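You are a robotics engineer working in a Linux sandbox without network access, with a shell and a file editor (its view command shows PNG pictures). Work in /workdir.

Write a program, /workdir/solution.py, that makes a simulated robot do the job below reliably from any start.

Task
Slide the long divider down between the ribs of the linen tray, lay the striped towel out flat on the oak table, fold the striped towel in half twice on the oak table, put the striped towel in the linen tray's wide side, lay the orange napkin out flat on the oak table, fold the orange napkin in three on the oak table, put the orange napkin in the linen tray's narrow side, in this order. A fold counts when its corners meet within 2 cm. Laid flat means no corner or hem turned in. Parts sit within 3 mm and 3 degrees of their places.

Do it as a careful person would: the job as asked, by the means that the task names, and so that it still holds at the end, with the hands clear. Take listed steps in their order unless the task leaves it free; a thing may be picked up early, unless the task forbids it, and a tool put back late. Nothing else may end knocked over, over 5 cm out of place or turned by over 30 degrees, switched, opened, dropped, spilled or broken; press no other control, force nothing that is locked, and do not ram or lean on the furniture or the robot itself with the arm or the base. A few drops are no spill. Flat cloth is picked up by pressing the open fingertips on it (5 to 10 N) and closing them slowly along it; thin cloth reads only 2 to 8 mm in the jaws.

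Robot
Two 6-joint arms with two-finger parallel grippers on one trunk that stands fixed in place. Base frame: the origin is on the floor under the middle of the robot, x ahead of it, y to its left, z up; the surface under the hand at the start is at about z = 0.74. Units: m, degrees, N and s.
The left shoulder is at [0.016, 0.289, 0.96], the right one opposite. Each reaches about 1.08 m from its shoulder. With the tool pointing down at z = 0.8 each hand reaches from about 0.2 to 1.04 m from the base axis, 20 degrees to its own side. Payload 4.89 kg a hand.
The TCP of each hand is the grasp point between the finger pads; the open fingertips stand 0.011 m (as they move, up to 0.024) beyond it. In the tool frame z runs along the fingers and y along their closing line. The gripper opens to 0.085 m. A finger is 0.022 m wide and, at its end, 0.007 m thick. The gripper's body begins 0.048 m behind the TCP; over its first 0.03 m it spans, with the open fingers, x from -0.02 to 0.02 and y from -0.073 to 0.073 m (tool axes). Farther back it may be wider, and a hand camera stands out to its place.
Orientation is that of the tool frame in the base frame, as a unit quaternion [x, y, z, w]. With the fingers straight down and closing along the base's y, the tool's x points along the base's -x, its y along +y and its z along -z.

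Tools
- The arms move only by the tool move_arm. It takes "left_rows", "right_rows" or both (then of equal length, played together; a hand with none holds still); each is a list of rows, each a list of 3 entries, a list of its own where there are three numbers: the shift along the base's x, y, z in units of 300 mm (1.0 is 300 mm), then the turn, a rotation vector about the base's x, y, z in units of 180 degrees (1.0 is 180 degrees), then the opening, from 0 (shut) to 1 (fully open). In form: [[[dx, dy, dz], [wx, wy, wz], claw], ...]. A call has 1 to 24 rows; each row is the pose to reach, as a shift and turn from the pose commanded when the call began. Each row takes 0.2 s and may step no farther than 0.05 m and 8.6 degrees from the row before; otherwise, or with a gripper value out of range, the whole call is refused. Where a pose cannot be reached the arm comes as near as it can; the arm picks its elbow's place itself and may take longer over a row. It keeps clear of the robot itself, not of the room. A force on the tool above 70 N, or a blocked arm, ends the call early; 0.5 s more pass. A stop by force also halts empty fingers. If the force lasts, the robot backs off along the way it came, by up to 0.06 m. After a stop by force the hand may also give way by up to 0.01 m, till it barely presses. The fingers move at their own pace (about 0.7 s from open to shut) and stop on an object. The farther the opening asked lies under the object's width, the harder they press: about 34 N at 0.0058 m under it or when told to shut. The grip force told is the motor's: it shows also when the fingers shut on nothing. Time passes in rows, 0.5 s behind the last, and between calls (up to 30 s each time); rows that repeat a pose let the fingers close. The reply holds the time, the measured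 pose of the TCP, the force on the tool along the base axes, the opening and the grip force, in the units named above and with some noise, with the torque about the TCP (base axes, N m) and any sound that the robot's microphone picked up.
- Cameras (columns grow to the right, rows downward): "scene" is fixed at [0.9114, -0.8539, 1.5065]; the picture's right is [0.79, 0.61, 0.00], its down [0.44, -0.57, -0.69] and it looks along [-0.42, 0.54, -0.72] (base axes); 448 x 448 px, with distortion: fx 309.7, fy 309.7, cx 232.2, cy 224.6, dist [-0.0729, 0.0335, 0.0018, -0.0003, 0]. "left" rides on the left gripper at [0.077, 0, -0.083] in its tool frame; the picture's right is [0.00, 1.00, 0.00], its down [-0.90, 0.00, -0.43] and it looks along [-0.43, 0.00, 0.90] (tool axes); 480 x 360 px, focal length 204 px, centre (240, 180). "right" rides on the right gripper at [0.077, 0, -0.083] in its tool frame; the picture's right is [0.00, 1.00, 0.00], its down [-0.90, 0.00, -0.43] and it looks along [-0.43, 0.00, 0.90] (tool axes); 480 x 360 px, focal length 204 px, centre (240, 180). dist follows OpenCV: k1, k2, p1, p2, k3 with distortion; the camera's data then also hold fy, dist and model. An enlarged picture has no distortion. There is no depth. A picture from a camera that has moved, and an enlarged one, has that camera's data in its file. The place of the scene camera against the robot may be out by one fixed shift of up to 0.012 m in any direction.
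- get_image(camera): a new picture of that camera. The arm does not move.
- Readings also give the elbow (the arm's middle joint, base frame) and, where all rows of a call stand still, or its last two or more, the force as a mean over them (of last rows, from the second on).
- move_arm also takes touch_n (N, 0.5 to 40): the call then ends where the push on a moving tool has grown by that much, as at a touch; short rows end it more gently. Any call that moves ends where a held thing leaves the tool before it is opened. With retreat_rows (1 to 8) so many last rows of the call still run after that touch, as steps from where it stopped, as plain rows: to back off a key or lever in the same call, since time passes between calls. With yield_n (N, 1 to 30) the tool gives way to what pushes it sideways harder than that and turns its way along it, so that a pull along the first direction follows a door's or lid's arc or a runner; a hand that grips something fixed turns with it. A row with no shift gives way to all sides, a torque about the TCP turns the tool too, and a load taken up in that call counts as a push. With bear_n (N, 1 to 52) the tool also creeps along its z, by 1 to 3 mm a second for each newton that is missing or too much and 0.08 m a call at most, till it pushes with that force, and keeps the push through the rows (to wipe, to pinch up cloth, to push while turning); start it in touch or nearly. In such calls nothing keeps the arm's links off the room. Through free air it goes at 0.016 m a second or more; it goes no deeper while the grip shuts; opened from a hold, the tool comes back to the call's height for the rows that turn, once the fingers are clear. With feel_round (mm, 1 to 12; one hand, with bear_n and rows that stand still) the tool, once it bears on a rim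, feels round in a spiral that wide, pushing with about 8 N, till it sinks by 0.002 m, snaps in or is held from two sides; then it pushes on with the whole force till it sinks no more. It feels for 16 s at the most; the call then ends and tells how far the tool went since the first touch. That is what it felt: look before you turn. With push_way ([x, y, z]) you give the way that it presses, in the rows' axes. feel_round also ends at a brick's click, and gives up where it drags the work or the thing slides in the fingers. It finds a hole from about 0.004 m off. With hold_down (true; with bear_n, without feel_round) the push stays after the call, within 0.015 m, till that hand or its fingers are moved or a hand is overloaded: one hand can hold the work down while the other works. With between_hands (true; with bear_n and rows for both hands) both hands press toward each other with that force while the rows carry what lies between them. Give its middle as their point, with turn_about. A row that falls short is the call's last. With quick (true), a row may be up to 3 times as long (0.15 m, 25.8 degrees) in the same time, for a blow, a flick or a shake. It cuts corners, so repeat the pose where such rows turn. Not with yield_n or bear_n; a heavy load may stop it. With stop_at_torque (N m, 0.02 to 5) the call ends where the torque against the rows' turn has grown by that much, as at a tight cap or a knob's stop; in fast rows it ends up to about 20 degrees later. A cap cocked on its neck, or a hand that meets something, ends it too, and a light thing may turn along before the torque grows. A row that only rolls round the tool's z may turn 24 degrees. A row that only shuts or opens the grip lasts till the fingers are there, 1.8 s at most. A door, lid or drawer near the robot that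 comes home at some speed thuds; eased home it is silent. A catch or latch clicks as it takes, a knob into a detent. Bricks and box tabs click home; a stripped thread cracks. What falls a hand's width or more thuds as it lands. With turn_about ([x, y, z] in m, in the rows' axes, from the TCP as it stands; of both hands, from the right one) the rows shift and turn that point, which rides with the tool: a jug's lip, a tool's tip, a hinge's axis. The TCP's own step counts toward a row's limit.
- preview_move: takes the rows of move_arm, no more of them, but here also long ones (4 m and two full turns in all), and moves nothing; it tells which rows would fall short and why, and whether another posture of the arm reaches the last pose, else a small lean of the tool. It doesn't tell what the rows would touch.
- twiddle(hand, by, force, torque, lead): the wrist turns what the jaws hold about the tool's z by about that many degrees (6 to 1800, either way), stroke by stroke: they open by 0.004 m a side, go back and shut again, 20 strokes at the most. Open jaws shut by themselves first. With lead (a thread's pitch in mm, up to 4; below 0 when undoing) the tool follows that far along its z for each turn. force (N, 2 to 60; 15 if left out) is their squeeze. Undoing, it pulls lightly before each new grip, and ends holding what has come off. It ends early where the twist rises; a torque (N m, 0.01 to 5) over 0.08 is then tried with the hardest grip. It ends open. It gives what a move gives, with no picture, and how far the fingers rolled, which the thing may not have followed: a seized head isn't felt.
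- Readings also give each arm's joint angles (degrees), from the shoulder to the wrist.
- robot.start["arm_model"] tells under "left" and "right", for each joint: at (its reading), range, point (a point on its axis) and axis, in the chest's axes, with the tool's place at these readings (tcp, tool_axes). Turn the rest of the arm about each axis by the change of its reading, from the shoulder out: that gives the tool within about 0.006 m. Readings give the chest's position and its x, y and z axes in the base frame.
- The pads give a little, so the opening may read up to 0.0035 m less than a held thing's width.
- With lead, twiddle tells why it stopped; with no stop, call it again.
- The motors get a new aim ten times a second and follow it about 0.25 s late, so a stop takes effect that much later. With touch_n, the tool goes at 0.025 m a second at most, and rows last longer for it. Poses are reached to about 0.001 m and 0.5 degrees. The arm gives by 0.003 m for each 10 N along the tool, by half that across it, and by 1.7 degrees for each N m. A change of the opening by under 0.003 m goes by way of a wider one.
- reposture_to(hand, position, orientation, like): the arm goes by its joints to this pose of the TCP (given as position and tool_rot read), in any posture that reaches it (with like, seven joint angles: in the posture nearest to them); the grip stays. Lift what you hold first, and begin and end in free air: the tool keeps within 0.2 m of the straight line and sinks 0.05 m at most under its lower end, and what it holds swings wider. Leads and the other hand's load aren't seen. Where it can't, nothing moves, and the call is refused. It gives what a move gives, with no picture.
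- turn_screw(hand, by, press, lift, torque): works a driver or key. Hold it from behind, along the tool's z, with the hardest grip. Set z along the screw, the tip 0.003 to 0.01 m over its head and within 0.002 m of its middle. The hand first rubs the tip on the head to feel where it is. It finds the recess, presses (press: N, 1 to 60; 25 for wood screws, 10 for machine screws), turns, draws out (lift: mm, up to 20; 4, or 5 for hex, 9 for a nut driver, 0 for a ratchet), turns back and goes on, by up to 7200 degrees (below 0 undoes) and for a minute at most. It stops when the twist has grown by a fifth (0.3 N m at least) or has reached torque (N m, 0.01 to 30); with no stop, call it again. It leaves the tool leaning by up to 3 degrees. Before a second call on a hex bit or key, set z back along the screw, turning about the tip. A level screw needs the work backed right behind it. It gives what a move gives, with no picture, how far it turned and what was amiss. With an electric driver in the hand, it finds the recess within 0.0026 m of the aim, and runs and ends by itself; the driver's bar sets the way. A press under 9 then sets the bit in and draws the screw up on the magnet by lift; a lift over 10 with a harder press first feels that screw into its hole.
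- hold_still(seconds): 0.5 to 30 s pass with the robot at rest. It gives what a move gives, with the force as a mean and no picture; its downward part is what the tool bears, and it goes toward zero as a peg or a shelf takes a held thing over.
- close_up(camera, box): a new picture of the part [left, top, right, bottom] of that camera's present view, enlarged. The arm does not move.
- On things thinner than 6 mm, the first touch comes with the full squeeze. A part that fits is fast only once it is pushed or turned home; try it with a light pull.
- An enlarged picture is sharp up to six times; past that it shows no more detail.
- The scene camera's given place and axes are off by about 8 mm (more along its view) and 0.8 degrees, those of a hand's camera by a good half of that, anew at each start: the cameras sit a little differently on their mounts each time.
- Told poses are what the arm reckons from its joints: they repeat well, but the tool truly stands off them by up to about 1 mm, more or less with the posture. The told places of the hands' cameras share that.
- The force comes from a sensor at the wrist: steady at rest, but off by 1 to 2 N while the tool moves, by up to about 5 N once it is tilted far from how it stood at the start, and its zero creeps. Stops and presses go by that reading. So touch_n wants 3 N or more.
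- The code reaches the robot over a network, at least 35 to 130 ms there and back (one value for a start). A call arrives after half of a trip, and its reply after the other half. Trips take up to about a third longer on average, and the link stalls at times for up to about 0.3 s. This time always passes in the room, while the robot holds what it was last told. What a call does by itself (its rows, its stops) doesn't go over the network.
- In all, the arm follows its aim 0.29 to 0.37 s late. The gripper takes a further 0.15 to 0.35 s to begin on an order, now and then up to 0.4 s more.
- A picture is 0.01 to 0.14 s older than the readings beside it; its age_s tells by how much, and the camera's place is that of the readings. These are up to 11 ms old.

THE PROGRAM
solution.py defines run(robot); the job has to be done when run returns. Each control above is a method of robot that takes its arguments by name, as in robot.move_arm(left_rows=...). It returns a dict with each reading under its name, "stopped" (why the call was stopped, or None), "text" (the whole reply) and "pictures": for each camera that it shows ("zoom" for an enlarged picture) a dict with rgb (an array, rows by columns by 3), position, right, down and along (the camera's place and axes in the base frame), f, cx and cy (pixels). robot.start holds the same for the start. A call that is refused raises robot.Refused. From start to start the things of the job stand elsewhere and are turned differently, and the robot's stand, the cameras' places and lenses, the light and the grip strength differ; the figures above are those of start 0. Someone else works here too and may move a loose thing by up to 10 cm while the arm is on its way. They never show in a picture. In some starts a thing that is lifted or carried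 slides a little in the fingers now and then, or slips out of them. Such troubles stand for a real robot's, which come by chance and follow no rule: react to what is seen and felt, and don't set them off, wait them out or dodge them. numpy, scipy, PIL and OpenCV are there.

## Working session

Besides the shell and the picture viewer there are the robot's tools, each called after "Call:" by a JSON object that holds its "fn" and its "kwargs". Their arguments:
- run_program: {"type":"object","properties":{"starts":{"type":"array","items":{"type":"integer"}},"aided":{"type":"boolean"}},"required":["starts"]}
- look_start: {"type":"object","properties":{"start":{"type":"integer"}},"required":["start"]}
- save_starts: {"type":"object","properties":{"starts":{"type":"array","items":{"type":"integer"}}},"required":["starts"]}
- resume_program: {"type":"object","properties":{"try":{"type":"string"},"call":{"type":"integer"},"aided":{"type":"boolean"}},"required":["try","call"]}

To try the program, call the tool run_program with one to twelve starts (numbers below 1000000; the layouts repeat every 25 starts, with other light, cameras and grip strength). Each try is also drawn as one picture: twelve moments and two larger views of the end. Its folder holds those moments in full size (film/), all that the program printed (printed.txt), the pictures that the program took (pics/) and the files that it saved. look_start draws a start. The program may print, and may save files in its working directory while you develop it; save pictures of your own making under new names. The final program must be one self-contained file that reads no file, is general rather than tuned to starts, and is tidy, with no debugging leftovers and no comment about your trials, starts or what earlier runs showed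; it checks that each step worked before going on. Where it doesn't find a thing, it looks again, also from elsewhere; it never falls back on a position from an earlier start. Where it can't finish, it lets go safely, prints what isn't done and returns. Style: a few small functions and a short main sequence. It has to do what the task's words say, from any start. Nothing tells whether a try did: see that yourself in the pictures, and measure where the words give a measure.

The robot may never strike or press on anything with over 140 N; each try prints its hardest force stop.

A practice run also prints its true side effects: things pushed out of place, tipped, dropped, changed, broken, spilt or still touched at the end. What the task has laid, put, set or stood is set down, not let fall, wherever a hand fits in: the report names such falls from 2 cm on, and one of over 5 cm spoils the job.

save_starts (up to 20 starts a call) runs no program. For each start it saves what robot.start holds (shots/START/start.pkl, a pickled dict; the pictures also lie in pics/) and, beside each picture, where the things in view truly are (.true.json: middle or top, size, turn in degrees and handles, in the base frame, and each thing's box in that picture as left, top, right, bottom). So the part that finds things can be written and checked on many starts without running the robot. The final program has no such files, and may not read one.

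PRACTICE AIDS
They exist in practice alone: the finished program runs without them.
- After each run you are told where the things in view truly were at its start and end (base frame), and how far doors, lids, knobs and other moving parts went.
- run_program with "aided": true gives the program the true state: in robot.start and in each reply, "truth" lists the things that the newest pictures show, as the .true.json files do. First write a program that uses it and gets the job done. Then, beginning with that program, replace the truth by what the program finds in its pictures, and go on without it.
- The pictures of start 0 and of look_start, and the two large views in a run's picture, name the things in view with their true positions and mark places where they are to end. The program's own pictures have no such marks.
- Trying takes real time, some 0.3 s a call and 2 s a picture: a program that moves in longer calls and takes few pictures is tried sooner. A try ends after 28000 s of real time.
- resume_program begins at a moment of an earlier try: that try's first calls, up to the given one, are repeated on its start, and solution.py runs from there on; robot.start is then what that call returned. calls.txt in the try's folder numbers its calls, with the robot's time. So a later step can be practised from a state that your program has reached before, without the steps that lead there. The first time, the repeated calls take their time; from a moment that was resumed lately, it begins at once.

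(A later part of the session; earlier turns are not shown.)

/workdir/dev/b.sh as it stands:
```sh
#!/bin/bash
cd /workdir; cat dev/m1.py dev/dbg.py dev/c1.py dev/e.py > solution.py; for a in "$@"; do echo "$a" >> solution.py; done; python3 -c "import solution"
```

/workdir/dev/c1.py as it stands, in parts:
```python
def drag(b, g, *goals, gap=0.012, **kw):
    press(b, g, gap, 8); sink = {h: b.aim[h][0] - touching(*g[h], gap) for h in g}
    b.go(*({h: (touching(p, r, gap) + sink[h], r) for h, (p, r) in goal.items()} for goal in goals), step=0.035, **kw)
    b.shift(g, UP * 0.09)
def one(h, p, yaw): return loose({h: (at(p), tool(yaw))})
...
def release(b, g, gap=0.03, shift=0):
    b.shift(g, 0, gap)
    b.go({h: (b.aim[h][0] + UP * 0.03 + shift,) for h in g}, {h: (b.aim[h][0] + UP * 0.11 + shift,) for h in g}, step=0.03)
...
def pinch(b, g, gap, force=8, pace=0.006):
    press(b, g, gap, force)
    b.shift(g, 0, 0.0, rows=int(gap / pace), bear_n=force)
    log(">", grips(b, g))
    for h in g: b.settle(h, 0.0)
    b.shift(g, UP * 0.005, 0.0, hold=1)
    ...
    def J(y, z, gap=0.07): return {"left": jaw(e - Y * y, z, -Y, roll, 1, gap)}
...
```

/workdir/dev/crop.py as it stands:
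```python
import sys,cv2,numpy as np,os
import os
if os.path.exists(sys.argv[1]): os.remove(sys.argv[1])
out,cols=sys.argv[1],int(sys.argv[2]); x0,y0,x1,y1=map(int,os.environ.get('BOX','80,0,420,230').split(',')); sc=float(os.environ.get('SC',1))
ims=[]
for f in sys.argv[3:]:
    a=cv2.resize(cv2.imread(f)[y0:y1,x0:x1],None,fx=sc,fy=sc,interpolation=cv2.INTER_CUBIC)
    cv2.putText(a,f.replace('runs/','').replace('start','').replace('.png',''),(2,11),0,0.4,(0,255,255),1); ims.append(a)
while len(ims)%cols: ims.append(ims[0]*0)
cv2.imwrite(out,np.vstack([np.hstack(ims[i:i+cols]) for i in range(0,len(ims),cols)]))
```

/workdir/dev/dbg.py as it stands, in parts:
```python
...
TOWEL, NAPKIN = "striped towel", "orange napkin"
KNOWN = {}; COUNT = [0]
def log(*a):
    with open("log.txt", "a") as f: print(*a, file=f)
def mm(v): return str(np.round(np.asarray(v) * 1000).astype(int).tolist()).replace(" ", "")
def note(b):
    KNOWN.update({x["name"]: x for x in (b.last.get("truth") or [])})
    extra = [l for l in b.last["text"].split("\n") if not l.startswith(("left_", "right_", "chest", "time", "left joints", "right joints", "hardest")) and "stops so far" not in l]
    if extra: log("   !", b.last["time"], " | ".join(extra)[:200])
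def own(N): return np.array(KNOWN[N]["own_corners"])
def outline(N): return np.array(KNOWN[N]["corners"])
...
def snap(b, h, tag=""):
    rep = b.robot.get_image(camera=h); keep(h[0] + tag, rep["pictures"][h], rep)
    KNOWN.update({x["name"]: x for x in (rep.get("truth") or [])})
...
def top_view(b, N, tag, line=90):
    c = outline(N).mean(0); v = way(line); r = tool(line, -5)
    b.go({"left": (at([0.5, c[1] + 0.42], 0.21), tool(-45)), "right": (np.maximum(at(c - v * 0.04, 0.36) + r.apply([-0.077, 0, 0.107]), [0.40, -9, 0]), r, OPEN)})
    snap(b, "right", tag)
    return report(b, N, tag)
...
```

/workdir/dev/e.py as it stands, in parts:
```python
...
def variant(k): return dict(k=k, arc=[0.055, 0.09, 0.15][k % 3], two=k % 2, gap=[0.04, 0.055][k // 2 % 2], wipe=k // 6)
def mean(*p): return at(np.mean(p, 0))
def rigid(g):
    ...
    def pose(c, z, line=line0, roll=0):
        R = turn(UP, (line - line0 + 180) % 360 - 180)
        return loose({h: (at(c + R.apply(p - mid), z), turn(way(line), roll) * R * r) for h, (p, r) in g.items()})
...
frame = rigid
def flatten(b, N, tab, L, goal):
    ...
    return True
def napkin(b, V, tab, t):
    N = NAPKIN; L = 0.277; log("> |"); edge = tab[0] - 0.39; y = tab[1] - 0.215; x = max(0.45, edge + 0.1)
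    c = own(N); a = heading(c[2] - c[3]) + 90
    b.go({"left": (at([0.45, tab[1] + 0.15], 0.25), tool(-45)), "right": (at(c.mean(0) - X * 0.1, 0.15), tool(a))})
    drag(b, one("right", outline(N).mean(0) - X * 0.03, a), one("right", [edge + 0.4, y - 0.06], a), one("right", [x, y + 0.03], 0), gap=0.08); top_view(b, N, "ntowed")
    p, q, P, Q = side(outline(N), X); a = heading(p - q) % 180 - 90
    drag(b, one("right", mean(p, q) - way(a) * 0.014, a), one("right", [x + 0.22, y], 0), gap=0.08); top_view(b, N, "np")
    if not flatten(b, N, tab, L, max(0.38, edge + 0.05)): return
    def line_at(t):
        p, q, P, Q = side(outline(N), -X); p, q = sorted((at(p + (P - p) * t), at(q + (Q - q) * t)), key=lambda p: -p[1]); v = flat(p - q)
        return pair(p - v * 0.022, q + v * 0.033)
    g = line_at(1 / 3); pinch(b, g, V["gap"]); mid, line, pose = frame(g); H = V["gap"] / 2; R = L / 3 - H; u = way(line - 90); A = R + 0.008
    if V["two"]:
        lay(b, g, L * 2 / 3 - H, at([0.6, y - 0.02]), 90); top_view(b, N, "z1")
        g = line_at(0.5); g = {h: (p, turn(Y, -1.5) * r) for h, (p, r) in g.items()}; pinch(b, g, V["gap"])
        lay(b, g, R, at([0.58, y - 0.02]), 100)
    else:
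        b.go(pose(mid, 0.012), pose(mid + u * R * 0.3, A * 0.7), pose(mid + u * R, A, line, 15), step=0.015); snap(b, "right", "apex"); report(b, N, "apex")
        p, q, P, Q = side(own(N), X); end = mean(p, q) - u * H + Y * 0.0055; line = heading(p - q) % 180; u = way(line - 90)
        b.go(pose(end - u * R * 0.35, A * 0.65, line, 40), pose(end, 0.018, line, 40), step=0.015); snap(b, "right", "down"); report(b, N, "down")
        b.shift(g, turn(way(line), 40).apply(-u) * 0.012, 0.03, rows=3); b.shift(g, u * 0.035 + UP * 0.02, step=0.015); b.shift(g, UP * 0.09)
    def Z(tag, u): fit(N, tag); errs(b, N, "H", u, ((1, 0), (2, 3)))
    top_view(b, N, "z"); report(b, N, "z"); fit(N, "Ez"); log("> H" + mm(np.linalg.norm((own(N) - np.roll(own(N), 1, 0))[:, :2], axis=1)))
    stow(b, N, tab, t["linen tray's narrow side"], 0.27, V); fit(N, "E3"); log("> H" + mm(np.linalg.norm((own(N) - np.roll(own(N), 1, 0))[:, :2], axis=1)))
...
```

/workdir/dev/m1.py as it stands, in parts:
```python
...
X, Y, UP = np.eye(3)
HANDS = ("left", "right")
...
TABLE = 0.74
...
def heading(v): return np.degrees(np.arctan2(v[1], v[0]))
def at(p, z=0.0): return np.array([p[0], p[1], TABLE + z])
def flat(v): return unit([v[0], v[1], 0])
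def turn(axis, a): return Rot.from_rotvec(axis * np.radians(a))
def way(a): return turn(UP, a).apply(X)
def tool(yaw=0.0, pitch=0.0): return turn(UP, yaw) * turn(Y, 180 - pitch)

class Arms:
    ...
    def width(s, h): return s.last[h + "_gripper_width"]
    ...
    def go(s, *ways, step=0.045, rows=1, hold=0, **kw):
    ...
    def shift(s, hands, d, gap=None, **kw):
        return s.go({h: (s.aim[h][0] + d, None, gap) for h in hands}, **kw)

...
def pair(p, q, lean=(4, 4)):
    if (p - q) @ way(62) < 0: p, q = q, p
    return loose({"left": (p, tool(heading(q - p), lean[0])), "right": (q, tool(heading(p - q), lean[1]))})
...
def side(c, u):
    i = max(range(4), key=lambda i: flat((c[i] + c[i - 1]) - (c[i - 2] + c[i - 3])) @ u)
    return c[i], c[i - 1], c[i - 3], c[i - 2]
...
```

```bash
cd /workdir && cp dev/e.py dev/e43.py && python3 - <<'E'
s=open('dev/e.py').read()
head=s[:s.index('def napkin(')]
head=head[head.index('def mean'):]
new=head+'''
def prepare(b, tab):
    N = NAPKIN; L = 0.277; edge = tab[0] - 0.39; y = tab[1] - 0.215; x = max(0.45, edge + 0.1)
    c = own(N); a = heading(c[2] - c[3]) + 90
    b.go({"left": (at([0.45, tab[1] + 0.15], 0.25), tool(-45)), "right": (at(c.mean(0) - X * 0.1, 0.15), tool(a))})
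    drag(b, one("right", outline(N).mean(0) - X * 0.03, a), one("right", [edge + 0.3, y + 0.02], a), one("right", [x, y + 0.03], 0), gap=0.08); top_view(b, N, "ntowed")
    p, q, P, Q = side(outline(N), X); a = heading(p - q) % 180 - 90
    drag(b, one("right", mean(p, q) - way(a) * 0.014, a), one("right", [x + 0.22, y], 0), gap=0.08); top_view(b, N, "np")
    return flatten(b, N, tab, L, 0.39)
def hems(u):
    c = own(NAPKIN); v = np.cross(UP, u)
    return [(c[3] - c[0]) @ u, (c[2] - c[1]) @ u, (c[0] - c[3]) @ v, (c[1] - c[2]) @ v, c[0, 2] - TABLE, c[1, 2] - TABLE]
def across():
    c = own(NAPKIN); return np.cross(flat(c[3] - c[2]), UP)
def marks(u, s, i):
    p, q, P, Q = side(own(NAPKIN) if u[0] > 0 else outline(NAPKIN), -u)
    if p[1] < q[1]: p, q = q, p
    v = flat(p - q); n = np.cross(v, UP) * np.sign(u[0])
    return pair(at(p + n * s[0] - v * i[0]), at(q + n * s[1] + v * i[1]))
def ztrial(b, tab, rng):
    N = NAPKIN; U = rng.uniform
    dl, dr, il, ir, gap, dA, roll = U(-0.01, 0.014), U(-0.016, 0.008), U(0.008, 0.04), U(0.008, 0.04), U(0.035, 0.062), U(-0.005, 0.03), U(15, 45)
    g = marks(X, (0.09 + dl, 0.093 + dr), (il, ir)); pinch(b, g, gap); mid, line0, pose = frame(g); H = gap / 2; R = 0.092 - H; u0 = u = way(line0 - 90); A = R + dA
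    b.go(pose(mid, 0.012), pose(mid + u * R * 0.3, A * 0.7), pose(mid + u * R, A, line0, 15), step=0.015); snap(b, "right", "apex"); out = [b.width(h) for h in HANDS] + hems(across())
    c = own(N); end = mean(c[2], c[3]) - u * H; line = heading(c[3] - c[2]) % 180; u = way(line - 90); end = end + way(line) * (ir - il) / 2
    def state(e):
        snap(b, "right", "down"); c = own(N)
        return hems(across()) + [(c[3] - e) @ u, (c[2] - e) @ u, KNOWN[N]["lies_open"]]
    b.go(pose(end - u * R * 0.35, A * 0.65, line, roll), pose(end, 0.018, line, roll), step=0.015); out += state(end)
    b.go(pose(end + u * 0.012, 0.007, line, roll), step=0.006); out += state(end + u * 0.012)
    log("Z", mm([dl, dr, il, ir, gap, dA, roll / 1000] + out))
    b.go(pose(mid + u0 * 0.04, 0.11, line0, 20), pose(mid - u0 * 0.08, 0.085, line0, 20), pose(mid - u0 * 0.035, 0.015, line0, 15), step=0.025); release(b, g)
    top_view(b, N, "u"); p, q, P, Q = side(outline(N), X); a = heading(p - q) % 180 - 90
    drag(b, one("right", mean(p, q) - way(a) * 0.014, a), one("right", [0.675, tab[1] - 0.215], 0), gap=0.08)
    return top_view(b, N, "u") > 0.96 and np.linalg.norm(own(N)[:, None] - outline(N), axis=2).min(1).max() < 0.006 or flatten(b, N, tab, 0.277, 0.39)
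def letter(b, rng):
    N = NAPKIN; U = rng.uniform
    for s in (1, -1):
        c, gap, i, over, A = U(0.024, 0.034), U(0.036, 0.046), U(0.012, 0.03), U(0, 0.02), U(0.035, 0.06)
        g = marks(X * s, (c, c), (i, i)); pinch(b, g, gap); mid, line, pose = frame(g); u = way(line - 90) * s; R = 0.091 - c - gap / 2; end = mid + u * (2 * R + over); roll = 42 if s > 0 else -30
        b.go(pose(mid, 0.012), pose(mid + u * R * 0.5, A, line, roll / 2), pose(end - u * 0.015, A * 0.8, line, roll), pose(end, 0.018, line, roll), step=0.015); snap(b, "right", "Ldown"); w = [b.width(h) for h in HANDS]
        b.shift(g, turn(way(line), roll).apply(-u) * 0.012, 0.03, rows=3); b.shift(g, u * 0.05 + UP * 0.015, step=0.015); b.shift(g, UP * 0.09)
        top_view(b, N, "L"); log("L", mm([c, gap, i, over, A] + w + hems(across()) + [KNOWN[N]["lies_open"]]))
def run(robot):
    b = Arms(robot); note(b); t = dict(KNOWN); tab = np.array(t["oak table"]["top"]); rng = np.random.default_rng(int(t["linen tray"]["centre"][0] * 1000))
    ok = prepare(b, tab)
    while ok and b.last["time"] < 360: ok = ztrial(b, tab, rng)
    if ok: letter(b, rng)
'''
open('dev/e.py','w').write(new)
E
bash dev/b.sh
```

```text
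(no output)
```

Call:
{"fn": "run_program", "kwargs": {"starts": [2,3,4,6,7,8,9,12,14,15,17,18], "aided": true}}

```text
start 2: the program ran to its end; ended at 255 s after 146 calls; force stops 0; side effects: none; picture: runs/044_start2/film.png
truly, at the start (base frame, m): linen tray middle [0.662, 0.382, 0.762], turned -88.0 degrees; long divider middle [0.684, 0.641, 0.777], turned 2.0 degrees; striped towel middle [0.83, -0.22, 0.745], its own corners [[0.747, -0.079, 0.741], [0.749, -0.364, 0.741], [0.952, -0.356, 0.741], [0.918, -0.072, 0.741]], 48% lying open; oak table top [0.63, 0.22, 0.74], turned -90.0 degrees; linen tray's wide side top [0.66, 0.453, 0.745], turned -88.0 degrees; orange napkin middle [0.849, 0.046, 0.744], its own corners [[0.712, 0.045, 0.741], [0.965, -0.018, 0.741], [0.994, 0.108, 0.741], [0.734, 0.134, 0.741]], 52% lying open; linen tray's narrow side top [0.665, 0.281, 0.745], turned -88.0 degrees; divider stand middle [0.684, 0.641, 0.755], turned 2.0 degrees
truly, at the end (base frame, m): linen tray middle [0.662, 0.382, 0.762], turned -88.0 degrees; long divider middle [0.684, 0.641, 0.777], turned 2.0 degrees; striped towel middle [0.83, -0.22, 0.745], its own corners [[0.747, -0.079, 0.741], [0.749, -0.364, 0.741], [0.952, -0.356, 0.741], [0.918, -0.072, 0.741]], 48% lying open; oak table top [0.63, 0.22, 0.74], turned -90.0 degrees; linen tray's wide side top [0.66, 0.453, 0.745], turned -88.0 degrees; orange napkin middle [0.585, 0.009, 0.742], its own corners [[0.511, 0.153, 0.741], [0.502, -0.115, 0.741], [0.68, -0.124, 0.741], [0.678, 0.133, 0.741]], 63% lying open; linen tray's narrow side top [0.665, 0.281, 0.745], turned -88.0 degrees; divider stand middle [0.684, 0.641, 0.755], turned 2.0 degrees

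start 3: the program ran to its end; ended at 441 s after 228 calls; force stops 0; side effects: none; picture: runs/044_start3/film.png
truly, at the start (base frame, m): linen tray middle [0.657, 0.279, 0.762], turned -91.0 degrees; long divider middle [0.694, 0.562, 0.777], turned 5.0 degrees; striped towel middle [0.84, -0.324, 0.745], its own corners [[0.772, -0.177, 0.741], [0.748, -0.461, 0.741], [0.951, -0.47, 0.741], [0.941, -0.185, 0.741]], 49% lying open; oak table top [0.63, 0.12, 0.74], turned -90.0 degrees; linen tray's wide side top [0.658, 0.35, 0.745], turned -91.0 degrees; orange napkin middle [0.801, -0.022, 0.744], its own corners [[0.676, -0.074, 0.741], [0.933, -0.03, 0.741], [0.906, 0.095, 0.741], [0.658, 0.006, 0.741]], 52% lying open; linen tray's narrow side top [0.655, 0.178, 0.745], turned -91.0 degrees; divider stand middle [0.694, 0.562, 0.755], turned 5.0 degrees
truly, at the end (base frame, m): linen tray middle [0.657, 0.279, 0.762], turned -91.0 degrees; long divider middle [0.694, 0.562, 0.777], turned 5.0 degrees; striped towel middle [0.84, -0.324, 0.745], its own corners [[0.772, -0.177, 0.741], [0.748, -0.461, 0.741], [0.951, -0.47, 0.741], [0.941, -0.185, 0.741]], 49% lying open; oak table top [0.63, 0.12, 0.74], turned -90.0 degrees; linen tray's wide side top [0.658, 0.35, 0.745], turned -91.0 degrees; orange napkin middle [0.529, -0.091, 0.745], its own corners [[0.505, 0.05, 0.755], [0.512, -0.227, 0.745], [0.536, -0.228, 0.746], [0.548, 0.045, 0.76]], 30% lying open; linen tray's narrow side top [0.655, 0.178, 0.745], turned -91.0 degrees; divider stand middle [0.694, 0.562, 0.755], turned 5.0 degrees

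start 4: the program ran to its end; ended at 247 s after 143 calls; force stops 0; side effects: none; picture: runs/044_start4/film.png
truly, at the start (base frame, m): linen tray middle [0.746, 0.24, 0.762], turned -91.0 degrees; long divider middle [0.795, 0.512, 0.777], turned 10.0 degrees; striped towel middle [0.93, -0.379, 0.745], its own corners [[0.862, -0.232, 0.741], [0.837, -0.514, 0.741], [1.039, -0.526, 0.741], [1.032, -0.241, 0.741]], 48% lying open; oak table top [0.73, 0.07, 0.74], turned -90.0 degrees; linen tray's wide side top [0.747, 0.311, 0.745], turned -91.0 degrees; orange napkin middle [0.899, -0.093, 0.744], its own corners [[0.763, -0.097, 0.741], [1.018, -0.153, 0.741], [1.043, -0.027, 0.741], [0.78, -0.009, 0.741]], 52% lying open; linen tray's narrow side top [0.745, 0.139, 0.745], turned -91.0 degrees
truly, at the end (base frame, m): linen tray middle [0.746, 0.24, 0.762], turned -91.0 degrees; long divider middle [0.795, 0.512, 0.777], turned 10.0 degrees; striped towel middle [0.93, -0.379, 0.745], its own corners [[0.862, -0.232, 0.741], [0.837, -0.514, 0.741], [1.039, -0.526, 0.741], [1.032, -0.241, 0.741]], 48% lying open; oak table top [0.73, 0.07, 0.74], turned -90.0 degrees; linen tray's wide side top [0.747, 0.311, 0.745], turned -91.0 degrees; orange napkin middle [0.597, -0.14, 0.742], its own corners [[0.55, 0.003, 0.741], [0.504, -0.258, 0.741], [0.678, -0.281, 0.741], [0.679, -0.009, 0.741]], 59% lying open; linen tray's narrow side top [0.745, 0.139, 0.745], turned -91.0 degrees; divider stand middle [0.795, 0.512, 0.755], turned 10.0 degrees

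start 6: the program ran to its end; ended at 448 s after 241 calls; force stops 0; side effects: none; picture: runs/044_start6/film.png
truly, at the start (base frame, m): linen tray middle [0.73, 0.33, 0.762], turned -86.0 degrees; long divider middle [0.768, 0.616, 0.777], turned -11.0 degrees; striped towel middle [0.824, -0.284, 0.745], its own corners [[0.755, -0.138, 0.741], [0.735, -0.422, 0.741], [0.937, -0.428, 0.741], [0.922, -0.143, 0.741]], 49% lying open; oak table top [0.68, 0.17, 0.74], turned -90.0 degrees; linen tray's wide side top [0.725, 0.401, 0.745], turned -86.0 degrees; orange napkin middle [0.839, -0.003, 0.744], its own corners [[0.724, -0.08, 0.741], [0.972, 0.007, 0.741], [0.927, 0.129, 0.741], [0.694, 0.008, 0.741]], 52% lying open; linen tray's narrow side top [0.737, 0.229, 0.745], turned -86.0 degrees
truly, at the end (base frame, m): linen tray middle [0.73, 0.33, 0.762], turned -86.0 degrees; long divider middle [0.768, 0.616, 0.777], turned -11.0 degrees; striped towel middle [0.824, -0.284, 0.745], its own corners [[0.755, -0.138, 0.741], [0.735, -0.422, 0.741], [0.937, -0.428, 0.741], [0.922, -0.143, 0.741]], 49% lying open; oak table top [0.68, 0.17, 0.74], turned -90.0 degrees; linen tray's wide side top [0.725, 0.401, 0.745], turned -86.0 degrees; orange napkin middle [0.543, -0.041, 0.744], its own corners [[0.497, 0.102, 0.747], [0.526, -0.17, 0.746], [0.574, -0.179, 0.75], [0.568, 0.092, 0.746]], 34% lying open; linen tray's narrow side top [0.737, 0.229, 0.745], turned -86.0 degrees; divider stand middle [0.768, 0.616, 0.755], turned -11.0 degrees

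start 7: the program ran to its end; ended at 514 s after 295 calls; force stops 0; side effects: none; picture: runs/044_start7/film.png
truly, at the start (base frame, m): linen tray middle [0.711, 0.226, 0.762], turned -96.0 degrees; long divider middle [0.727, 0.478, 0.777], turned 3.0 degrees; striped towel middle [0.834, -0.368, 0.745], its own corners [[0.759, -0.225, 0.741], [0.748, -0.507, 0.741], [0.95, -0.51, 0.741], [0.929, -0.224, 0.741]], 48% lying open; oak table top [0.68, 0.07, 0.74], turned -90.0 degrees; linen tray's wide side top [0.719, 0.296, 0.745], turned -96.0 degrees; orange napkin middle [0.842, -0.115, 0.744], its own corners [[0.716, -0.165, 0.741], [0.973, -0.13, 0.741], [0.955, -0.004, 0.741], [0.702, -0.075, 0.741]], 52% lying open; linen tray's narrow side top [0.7, 0.125, 0.745], turned -96.0 degrees; divider stand middle [0.727, 0.478, 0.755], turned 3.0 degrees
truly, at the end (base frame, m): linen tray middle [0.711, 0.226, 0.762], turned -96.0 degrees; long divider middle [0.727, 0.478, 0.777], turned 3.0 degrees; striped towel middle [0.834, -0.368, 0.745], its own corners [[0.759, -0.225, 0.741], [0.748, -0.507, 0.741], [0.95, -0.51, 0.741], [0.929, -0.224, 0.741]], 48% lying open; oak table top [0.68, 0.07, 0.74], turned -90.0 degrees; linen tray's wide side top [0.719, 0.296, 0.745], turned -96.0 degrees; orange napkin middle [0.605, -0.139, 0.743], its own corners [[0.544, 0.006, 0.741], [0.532, -0.266, 0.741], [0.681, -0.28, 0.741], [0.678, -0.008, 0.741]], 56% lying open; linen tray's narrow side top [0.7, 0.125, 0.745], turned -96.0 degrees; divider stand middle [0.727, 0.478, 0.755], turned 3.0 degrees

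start 8: the program ran to its end; ended at 489 s after 264 calls; force stops 0; side effects: none; picture: runs/044_start8/film.png
truly, at the start (base frame, m): linen tray middle [0.687, 0.227, 0.762], turned -91.0 degrees; long divider middle [0.716, 0.472, 0.777], turned 5.0 degrees; striped towel middle [0.834, -0.377, 0.745], its own corners [[0.768, -0.229, 0.741], [0.738, -0.511, 0.741], [0.938, -0.527, 0.741], [0.939, -0.241, 0.741]], 48% lying open; oak table top [0.63, 0.07, 0.74], turned -90.0 degrees; linen tray's wide side top [0.688, 0.298, 0.745], turned -91.0 degrees; orange napkin middle [0.799, -0.108, 0.744], its own corners [[0.672, -0.161, 0.741], [0.93, -0.124, 0.741], [0.912, 0.003, 0.741], [0.659, -0.069, 0.741]], 52% lying open; linen tray's narrow side top [0.686, 0.126, 0.745], turned -91.0 degrees; divider stand middle [0.716, 0.472, 0.755], turned 5.0 degrees
truly, at the end (base frame, m): linen tray middle [0.687, 0.227, 0.762], turned -91.0 degrees; long divider middle [0.716, 0.472, 0.777], turned 5.0 degrees; striped towel middle [0.834, -0.377, 0.745], its own corners [[0.768, -0.229, 0.741], [0.738, -0.511, 0.741], [0.938, -0.527, 0.741], [0.939, -0.241, 0.741]], 48% lying open; oak table top [0.63, 0.07, 0.74], turned -90.0 degrees; linen tray's wide side top [0.688, 0.298, 0.745], turned -91.0 degrees; orange napkin middle [0.536, -0.154, 0.745], its own corners [[0.482, -0.011, 0.743], [0.521, -0.281, 0.757], [0.562, -0.293, 0.745], [0.558, -0.021, 0.744]], 37% lying open; linen tray's narrow side top [0.686, 0.126, 0.745], turned -91.0 degrees; divider stand middle [0.716, 0.472, 0.755], turned 5.0 degrees

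start 9: the program ran to its end; ended at 317 s after 162 calls; force stops 0; side effects: none; picture: runs/044_start9/film.png
truly, at the start (base frame, m): linen tray middle [0.712, 0.38, 0.762], turned -92.0 degrees; long divider middle [0.732, 0.618, 0.777], turned 0.0 degrees; striped towel middle [0.886, -0.227, 0.745], its own corners [[0.815, -0.082, 0.741], [0.799, -0.368, 0.741], [1.001, -0.37, 0.741], [0.983, -0.084, 0.741]], 49% lying open; oak table top [0.68, 0.22, 0.74], turned -90.0 degrees; linen tray's wide side top [0.715, 0.451, 0.745], turned -92.0 degrees; orange napkin middle [0.83, 0.066, 0.747], its own corners [[0.714, -0.011, 0.742], [0.962, 0.057, 0.741], [0.935, 0.179, 0.741], [0.689, 0.085, 0.741]], 46% lying open; linen tray's narrow side top [0.708, 0.279, 0.745], turned -92.0 degrees
truly, at the end (base frame, m): linen tray middle [0.712, 0.38, 0.762], turned -92.0 degrees; long divider middle [0.732, 0.618, 0.777], turned 0.0 degrees; striped towel middle [0.886, -0.227, 0.745], its own corners [[0.815, -0.082, 0.741], [0.799, -0.368, 0.741], [1.001, -0.37, 0.741], [0.983, -0.084, 0.741]], 49% lying open; oak table top [0.68, 0.22, 0.74], turned -90.0 degrees; linen tray's wide side top [0.715, 0.451, 0.745], turned -92.0 degrees; orange napkin middle [0.612, 0.009, 0.743], its own corners [[0.544, 0.15, 0.741], [0.549, -0.116, 0.741], [0.682, -0.129, 0.741], [0.673, 0.138, 0.741]], 51% lying open; linen tray's narrow side top [0.708, 0.279, 0.745], turned -92.0 degrees; divider stand middle [0.732, 0.618, 0.755], turned 0.0 degrees

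start 12: the program ran to its end; ended at 540 s after 292 calls; force stops 0; side effects: none; picture: runs/044_start12/film.png
truly, at the start (base frame, m): linen tray middle [0.663, 0.286, 0.762], turned -87.0 degrees; long divider middle [0.693, 0.541, 0.777], turned 6.0 degrees; striped towel middle [0.83, -0.32, 0.745], its own corners [[0.751, -0.177, 0.741], [0.747, -0.463, 0.741], [0.947, -0.46, 0.741], [0.922, -0.174, 0.741]], 49% lying open; oak table top [0.63, 0.12, 0.74], turned -90.0 degrees; linen tray's wide side top [0.659, 0.357, 0.745], turned -87.0 degrees; orange napkin middle [0.867, -0.045, 0.747], its own corners [[0.732, -0.075, 0.741], [0.987, -0.103, 0.741], [1.004, 0.028, 0.741], [0.741, 0.023, 0.741]], 46% lying open; linen tray's narrow side top [0.668, 0.185, 0.745], turned -87.0 degrees; divider stand middle [0.693, 0.541, 0.755], turned 6.0 degrees
truly, at the end (base frame, m): linen tray middle [0.663, 0.286, 0.762], turned -87.0 degrees; long divider middle [0.693, 0.541, 0.777], turned 6.0 degrees; striped towel middle [0.83, -0.32, 0.745], its own corners [[0.751, -0.177, 0.741], [0.747, -0.463, 0.741], [0.947, -0.46, 0.741], [0.922, -0.174, 0.741]], 49% lying open; oak table top [0.63, 0.12, 0.74], turned -90.0 degrees; linen tray's wide side top [0.659, 0.357, 0.745], turned -87.0 degrees; orange napkin middle [0.597, -0.088, 0.743], its own corners [[0.552, 0.061, 0.741], [0.5, -0.201, 0.743], [0.678, -0.23, 0.741], [0.68, 0.043, 0.741]], 59% lying open; linen tray's narrow side top [0.668, 0.185, 0.745], turned -87.0 degrees; divider stand middle [0.693, 0.541, 0.755], turned 6.0 degrees

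start 14: the program ran to its end; ended at 248 s after 136 calls; force stops 0; side effects: none; picture: runs/044_start14/film.png
truly, at the start (base frame, m): linen tray middle [0.704, 0.284, 0.762], turned -87.0 degrees; long divider middle [0.755, 0.558, 0.777], turned -4.0 degrees; striped towel middle [0.879, -0.327, 0.745], its own corners [[0.797, -0.188, 0.741], [0.8, -0.471, 0.741], [1.002, -0.462, 0.741], [0.966, -0.179, 0.741]], 48% lying open; oak table top [0.68, 0.12, 0.74], turned -90.0 degrees; linen tray's wide side top [0.7, 0.355, 0.745], turned -87.0 degrees; orange napkin middle [0.869, -0.046, 0.744], its own corners [[0.745, -0.105, 0.741], [1.001, -0.054, 0.741], [0.974, 0.072, 0.741], [0.726, -0.015, 0.741]], 52% lying open; linen tray's narrow side top [0.709, 0.183, 0.745], turned -87.0 degrees; divider stand middle [0.755, 0.558, 0.755], turned -4.0 degrees
truly, at the end (base frame, m): linen tray middle [0.704, 0.284, 0.762], turned -87.0 degrees; long divider middle [0.755, 0.558, 0.777], turned -4.0 degrees; striped towel middle [0.879, -0.327, 0.745], its own corners [[0.797, -0.188, 0.741], [0.8, -0.471, 0.741], [1.002, -0.462, 0.741], [0.966, -0.179, 0.741]], 48% lying open; oak table top [0.68, 0.12, 0.74], turned -90.0 degrees; linen tray's wide side top [0.7, 0.355, 0.745], turned -87.0 degrees; orange napkin middle [0.607, -0.088, 0.742], its own corners [[0.544, 0.056, 0.741], [0.54, -0.206, 0.741], [0.682, -0.23, 0.741], [0.678, 0.038, 0.741]], 53% lying open; linen tray's narrow side top [0.709, 0.183, 0.745], turned -87.0 degrees; divider stand middle [0.755, 0.558, 0.755], turned -4.0 degrees

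start 15: the program ran to its end; ended at 240 s after 131 calls; force stops 0; side effects: none; picture: runs/044_start15/film.png
truly, at the start (base frame, m): linen tray middle [0.715, 0.288, 0.762], turned -93.0 degrees; long divider middle [0.733, 0.567, 0.777], turned 6.0 degrees; striped towel middle [0.849, -0.331, 0.745], its own corners [[0.78, -0.185, 0.741], [0.757, -0.467, 0.741], [0.959, -0.478, 0.741], [0.95, -0.192, 0.741]], 49% lying open; oak table top [0.68, 0.12, 0.74], turned -90.0 degrees; linen tray's wide side top [0.718, 0.359, 0.745], turned -93.0 degrees; orange napkin middle [0.835, -0.08, 0.744], its own corners [[0.707, -0.131, 0.741], [0.967, -0.097, 0.741], [0.949, 0.03, 0.741], [0.695, -0.039, 0.741]], 52% lying open; linen tray's narrow side top [0.71, 0.187, 0.745], turned -93.0 degrees; divider stand middle [0.733, 0.567, 0.755], turned 6.0 degrees
truly, at the end (base frame, m): linen tray middle [0.715, 0.288, 0.762], turned -93.0 degrees; long divider middle [0.733, 0.567, 0.777], turned 6.0 degrees; striped towel middle [0.849, -0.331, 0.745], its own corners [[0.78, -0.185, 0.741], [0.757, -0.467, 0.741], [0.959, -0.478, 0.741], [0.95, -0.192, 0.741]], 49% lying open; oak table top [0.68, 0.12, 0.74], turned -90.0 degrees; linen tray's wide side top [0.718, 0.359, 0.745], turned -93.0 degrees; orange napkin middle [0.604, -0.091, 0.743], its own corners [[0.544, 0.047, 0.741], [0.535, -0.222, 0.741], [0.68, -0.229, 0.741], [0.678, 0.041, 0.741]], 54% lying open; linen tray's narrow side top [0.71, 0.187, 0.745], turned -93.0 degrees; divider stand middle [0.733, 0.567, 0.755], turned 6.0 degrees

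start 17: the program ran to its end; ended at 254 s after 142 calls; force stops 0; side effects: none; picture: runs/044_start17/film.png
truly, at the start (base frame, m): linen tray middle [0.67, 0.183, 0.762], turned -89.0 degrees; long divider middle [0.7, 0.442, 0.777], turned 4.0 degrees; striped towel middle [0.834, -0.421, 0.745], its own corners [[0.764, -0.274, 0.741], [0.741, -0.557, 0.741], [0.942, -0.567, 0.741], [0.934, -0.281, 0.741]], 48% lying open; oak table top [0.63, 0.02, 0.74], turned -90.0 degrees; linen tray's wide side top [0.669, 0.254, 0.745], turned -89.0 degrees; orange napkin middle [0.839, -0.152, 0.744], its own corners [[0.71, -0.199, 0.741], [0.969, -0.174, 0.741], [0.956, -0.045, 0.741], [0.7, -0.106, 0.741]], 53% lying open; linen tray's narrow side top [0.671, 0.082, 0.745], turned -89.0 degrees; divider stand middle [0.7, 0.442, 0.755], turned 4.0 degrees
truly, at the end (base frame, m): linen tray middle [0.67, 0.183, 0.762], turned -89.0 degrees; long divider middle [0.7, 0.442, 0.777], turned 4.0 degrees; striped towel middle [0.834, -0.421, 0.745], its own corners [[0.764, -0.274, 0.741], [0.741, -0.557, 0.741], [0.942, -0.567, 0.741], [0.934, -0.281, 0.741]], 48% lying open; oak table top [0.63, 0.02, 0.74], turned -90.0 degrees; linen tray's wide side top [0.669, 0.254, 0.745], turned -89.0 degrees; orange napkin middle [0.385, -0.195, 0.743], its own corners [[0.268, -0.065, 0.741], [0.271, -0.335, 0.741], [0.545, -0.292, 0.741], [0.436, -0.045, 0.741]], 85% lying open; linen tray's narrow side top [0.671, 0.082, 0.745], turned -89.0 degrees; divider stand middle [0.7, 0.442, 0.755], turned 4.0 degrees

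start 18: the program ran to its end; ended at 247 s after 125 calls; force stops 0; side effects: none; picture: runs/044_start18/film.png
truly, at the start (base frame, m): linen tray middle [0.676, 0.291, 0.762], turned -90.0 degrees; long divider middle [0.683, 0.549, 0.777], turned 8.0 degrees; striped towel middle [0.85, -0.319, 0.745], its own corners [[0.779, -0.174, 0.741], [0.76, -0.457, 0.741], [0.961, -0.465, 0.741], [0.949, -0.179, 0.741]], 48% lying open; oak table top [0.63, 0.12, 0.74], turned -90.0 degrees; linen tray's wide side top [0.677, 0.362, 0.745], turned -90.0 degrees; orange napkin middle [0.82, -0.038, 0.744], its own corners [[0.682, -0.043, 0.741], [0.938, -0.099, 0.741], [0.964, 0.027, 0.741], [0.702, 0.046, 0.741]], 52% lying open; linen tray's narrow side top [0.675, 0.19, 0.745], turned -90.0 degrees; divider stand middle [0.683, 0.549, 0.755], turned 8.0 degrees
truly, at the end (base frame, m): linen tray middle [0.676, 0.291, 0.762], turned -90.0 degrees; long divider middle [0.683, 0.549, 0.777], turned 8.0 degrees; striped towel middle [0.85, -0.319, 0.745], its own corners [[0.779, -0.174, 0.741], [0.76, -0.457, 0.741], [0.961, -0.465, 0.741], [0.949, -0.179, 0.741]], 48% lying open; oak table top [0.63, 0.12, 0.74], turned -90.0 degrees; linen tray's wide side top [0.677, 0.362, 0.745], turned -90.0 degrees; orange napkin middle [0.596, -0.09, 0.743], its own corners [[0.511, 0.05, 0.741], [0.535, -0.22, 0.741], [0.677, -0.231, 0.741], [0.678, 0.04, 0.741]], 60% lying open; linen tray's narrow side top [0.675, 0.19, 0.745], turned -90.0 degrees; divider stand middle [0.683, 0.549, 0.755], turned 8.0 degrees
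```

```bash
cd /workdir; for s in 2 3 4 6 7 8 9 12 14 15 17 18; do grep -hE "^(Z|L) " runs/044_start$s/log.txt | python3 -c "
import sys,json
for l in sys.stdin:
    v=json.loads(l[2:]); J=lambda a:' '.join(map(str,a))
    print($s,l[0],*( [J(v[:7]),'|',J(v[7:9]),'|',J(v[9:13]),'|',J(v[15:19]),J(v[21:23]),'|',J(v[24:28]),J(v[30:33])] if l[0]=='Z' else [J(v[:5]),'|',J(v[5:7]),'|',J(v[7:])]))"; done; SC=0.8 BOX=50,0,430,300 python3 dev/crop.py /tmp/a.png 4 runs/044_start{3,6,8}/s*_rL*.png
```

```text
2 Z -9 -14 21 21 54 11 27 | 2 2 | 121 143 17 25 | 81 84 14 18 20 44 | 74 76 16 14 11 41 350
3 Z 10 0 30 36 58 2 38 | 2 2 | 115 135 6 12 | 97 106 3 5 29 38 | 89 102 5 7 23 31 380
3 Z 6 5 17 32 49 18 23 | 2 2 | 143 104 1 27 | 67 63 -4 14 15 13 | 34 64 5 13 9 -1 320
3 Z -3 0 36 33 38 12 27 | 2 2 | 104 85 21 35 | 81 105 19 26 17 36 | 69 96 19 22 5 37 370
3 L 28 45 29 8 50 | 2 2 | 166 142 1 3 19 3 670
3 L 33 40 25 15 38 | 2 2 | 43 24 3 0 15 5 300
4 Z 3 -3 37 18 40 5 34 | 2 2 | 91 110 8 12 | 68 83 6 8 19 23 | 63 76 6 7 10 13 340
6 Z -4 0 10 22 39 23 32 | 2 2 | 102 83 25 25 | 74 110 21 29 12 32 | 60 107 29 25 -1 24 370
6 Z 1 -13 18 19 48 22 31 | 2 2 | 96 112 5 7 | 87 82 -1 4 24 25 | 79 77 5 2 15 14 350
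6 Z 11 -12 11 30 57 27 41 | 2 2 | 90 110 -8 14 | 88 86 -6 14 30 29 | 96 78 -6 11 20 17 350
6 L 29 44 12 0 53 | 2 2 | 161 156 8 10 22 8 680
6 L 32 43 23 4 55 | 2 2 | 71 48 12 10 7 6 340
7 Z 2 -9 38 33 40 0 28 | 2 2 | 98 122 8 21 | 70 87 2 21 21 22 | 73 79 -4 38 15 13 360
7 Z 3 1 10 9 37 13 31 | 0 2 | 257 101 -46 19 | 237 127 -56 27 8 49 | 234 124 -57 27 -7 45 670
7 Z -2 7 32 35 38 -2 35 | 2 2 | 108 134 15 16 | 79 106 11 17 17 24 | 70 101 12 17 6 19 370
8 Z -7 4 18 25 57 23 33 | 2 2 | 113 141 31 39 | 44 94 24 27 17 33 | 40 86 25 28 10 22 330
8 Z -5 -6 27 28 48 3 26 | 2 2 | 105 103 17 17 | 86 97 11 15 19 39 | 75 94 13 14 9 33 380
8 L 26 40 19 6 41 | 2 2 | 165 147 10 11 10 32 690
8 L 30 45 15 6 49 | 2 2 | 76 41 11 13 3 17 370
9 Z -1 -13 17 29 52 2 20 | 1 2 | 140 108 1 23 | 103 85 -5 20 26 31 | 88 73 -7 18 16 15 340
9 Z 3 -9 37 28 60 6 23 | 2 8 | 93 106 12 40 | 86 102 8 38 28 39 | 80 96 8 36 18 29 360
12 Z -10 -13 32 20 41 8 25 | 2 2 | 118 108 15 19 | 55 90 7 14 17 30 | 49 81 7 12 10 19 360
12 Z -9 3 10 18 40 8 36 | 2 2 | 115 97 21 36 | 76 109 18 37 15 32 | 66 102 19 31 3 23 370
12 Z 7 5 28 14 44 0 39 | 2 2 | 83 131 18 30 | 46 108 17 31 18 29 | 38 105 15 30 10 24 350
12 Z -7 -9 24 37 44 17 20 | 2 2 | 93 102 13 16 | 85 84 5 10 18 32 | 76 82 6 11 9 22 350
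14 Z -1 5 30 34 47 10 20 | 2 2 | 102 134 14 51 | 83 115 12 53 19 40 | 72 108 14 53 8 32 370
15 Z -4 -12 36 15 36 11 36 | 2 2 | 98 108 9 6 | 79 84 3 3 17 22 | 70 77 5 4 5 13 340
17 Z -5 -5 15 39 60 27 40 | 2 2 | 113 110 13 17 | 82 100 2 18 17 35 | 73 91 2 14 11 24 340
18 Z -4 -4 10 28 57 21 43 | 2 2 | 127 100 20 30 | 81 95 17 19 19 44 | 73 90 18 18 10 35 380
```

View /tmp/a.png

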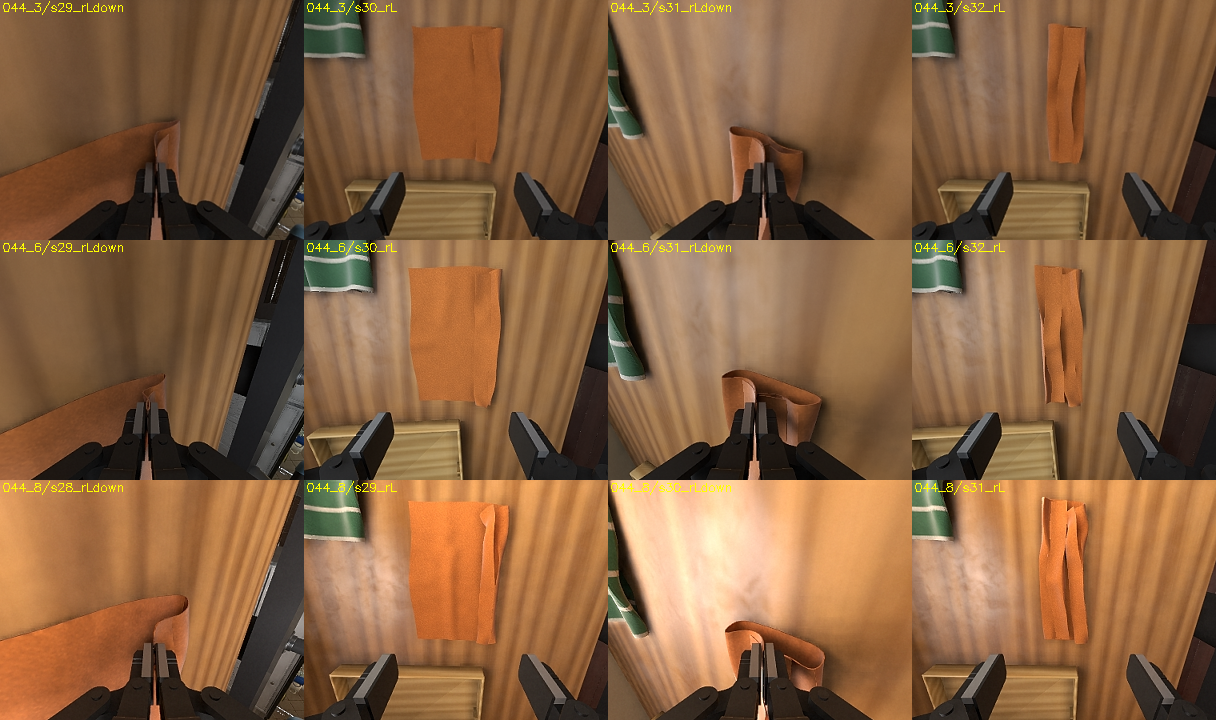

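```bash
cd /workdir && SC=0.88 BOX=0,0,480,360 python3 dev/crop.py /tmp/a.png 3 runs/042_start{0,4}/s1[23]*.png runs/042_start6/s1[23]*.png runs/042_start0/s0[023]*.png; ls runs/007_start0/*.pkl; python3 -c "
import pickle; d=pickle.load(open('runs/042_start0/s12_lT.pkl','rb')); print({k:v for k,v in d['pic'].items() if k!='rgb'}); [print(x) for x in d['truth'] if 'corners' not in x]"
```

```text
runs/007_start0/00_leftover.pkl
runs/007_start0/01_rightover.pkl
runs/007_start0/02_lefttray.pkl
runs/007_start0/03_rightover.pkl
runs/007_start0/04_lefttray.pkl
runs/007_start0/05_lefttray.pkl
runs/007_start0/06_lefttray.pkl
runs/007_start0/07_leftdiv.pkl
runs/007_start0/08_leftzdiv.pkl
runs/007_start0/09_leftzdiv.pkl
runs/007_start0/10_righttray.pkl
runs/007_start0/11_righttray.pkl
runs/007_start0/12_righttray.pkl
runs/007_start0/13_righttray.pkl
runs/007_start0/14_lefthover.pkl
runs/007_start0/15_leftgrip.pkl
runs/007_start0/16_leftlift.pkl
runs/007_start0/17_rightlift.pkl
runs/007_start0/18_leftabove.pkl
runs/007_start0/19_rightabove.pkl
runs/007_start0/20_leftin.pkl
runs/007_start0/21_rightin.pkl
{'position': array([0.5916, 0.1856, 1.1011]), 'right': array([0.0333, 0.9994, 0.0029]), 'down': array([ 0.9731, -0.0331,  0.2279]), 'along': array([ 0.2279, -0.0048, -0.9736]), 'f': 204.5, 'cx': 240.0, 'cy': 180.0, 'age_s': 0.049}
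{'name': 'linen tray', 'centre': [0.591, 0.185, 0.762], 'size': [0.35, 0.36, 0.045], 'yaw': -92.0, 'tilt': 0, 'foot_top_z': [0.74, 0.785]}
{'name': 'long divider', 'centre': [0.626, 0.418, 0.777], 'size': [0.344, 0.008, 0.05], 'yaw': 0.0, 'tilt': 0, 'foot_top_z': [0.752, 0.802]}
{'name': 'oak table', 'top': [0.58, 0.02, 0.74], 'size': [1.2, 0.78], 'yaw': -90.0}
{'name': "linen tray's wide side", 'top': [0.593, 0.256, 0.745], 'size': [0.194, 0.344], 'yaw': -92.0}
{'name': "linen tray's narrow side", 'top': [0.589, 0.084, 0.745], 'size': [0.134, 0.344], 'yaw': -92.0}
{'name': 'divider stand', 'centre': [0.626, 0.418, 0.755], 'size': [0.36, 0.07, 0.03], 'yaw': 0.0, 'tilt': 0, 'foot_top_z': [0.74, 0.77]}
{'name': 'folded yellow t-shirt', 'centre': [0.665, -0.755, 0.771], 'size': [0.189, 0.229, 0.021], 'yaw': -89.0, 'tilt': 0, 'foot_top_z': [0.761, 0.782]}
{'name': 'folded yellow t-shirt', 'centre': [0.675, -0.751, 0.75], 'size': [0.189, 0.229, 0.021], 'yaw': -91.0, 'tilt': 0, 'foot_top_z': [0.738, 0.762]}
```

View /tmp/a.png

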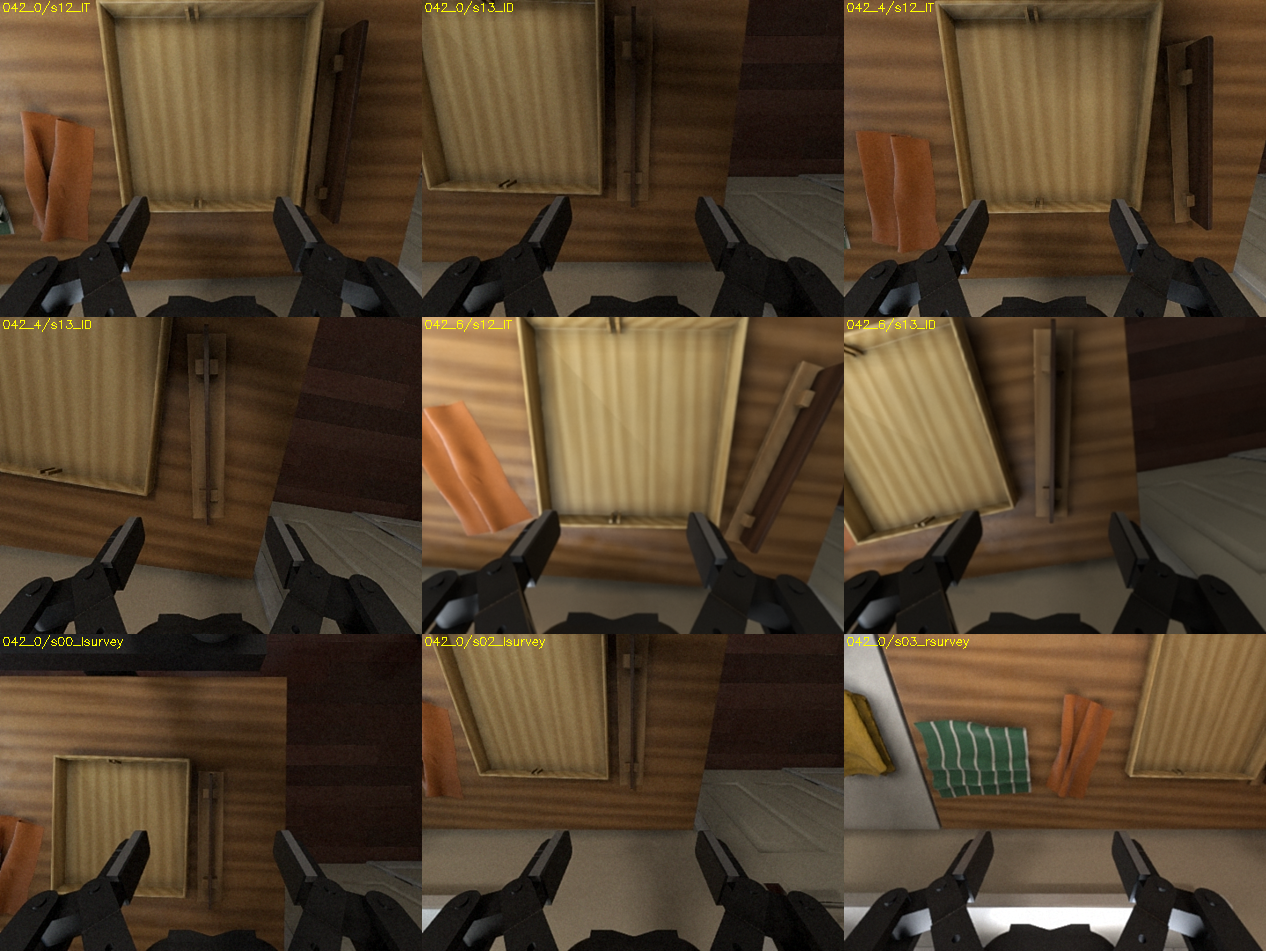

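```bash
cd /workdir && cat > /tmp/v.py <<'E'
import pickle,sys,cv2,numpy as np
rows=[]
for f in sys.argv[1:]:
    d=pickle.load(open(f,'rb')); p=d.get('pic',d); a=p['rgb']
    l=np.log(cv2.GaussianBlur(a.astype(np.float32),(0,0),1)+4); k=1.5*l[...,1]-l[...,0]-.5*l[...,2]; m=l[...,2]-l[...,0]
    g=lambda v:np.repeat(np.clip(v,0,255).astype(np.uint8)[...,None],3,2)
    rows.append(np.hstack([a[...,::-1],g(128+(k+.1)*400),g(128+(m+.9)*150)])[:250])
cv2.imwrite('/tmp/a.png',cv2.resize(np.vstack(rows),None,fx=.8,fy=.8,interpolation=cv2.INTER_AREA))
E
python3 /tmp/v.py runs/007_start0/{08,19,21}*.pkl runs/042_start0/s12*.pkl runs/007_start22/21*.pkl; grep -h -i "left the\|thud" runs/007_*/*.txt | cut -c1-200 | head -5
```

```text
   stopped: stopped in row 11 (left hand): the held thing left the tool; the commanded pose is now the measured oneTraceback (most recent call last):
  File "/tmp/v.py", line 4, in <module>
    d=pickle.load(open(f,'rb')); p=d.get('pic',d); a=p['rgb']
                                                     ~^^^^^^^
KeyError: 'rgb'
```

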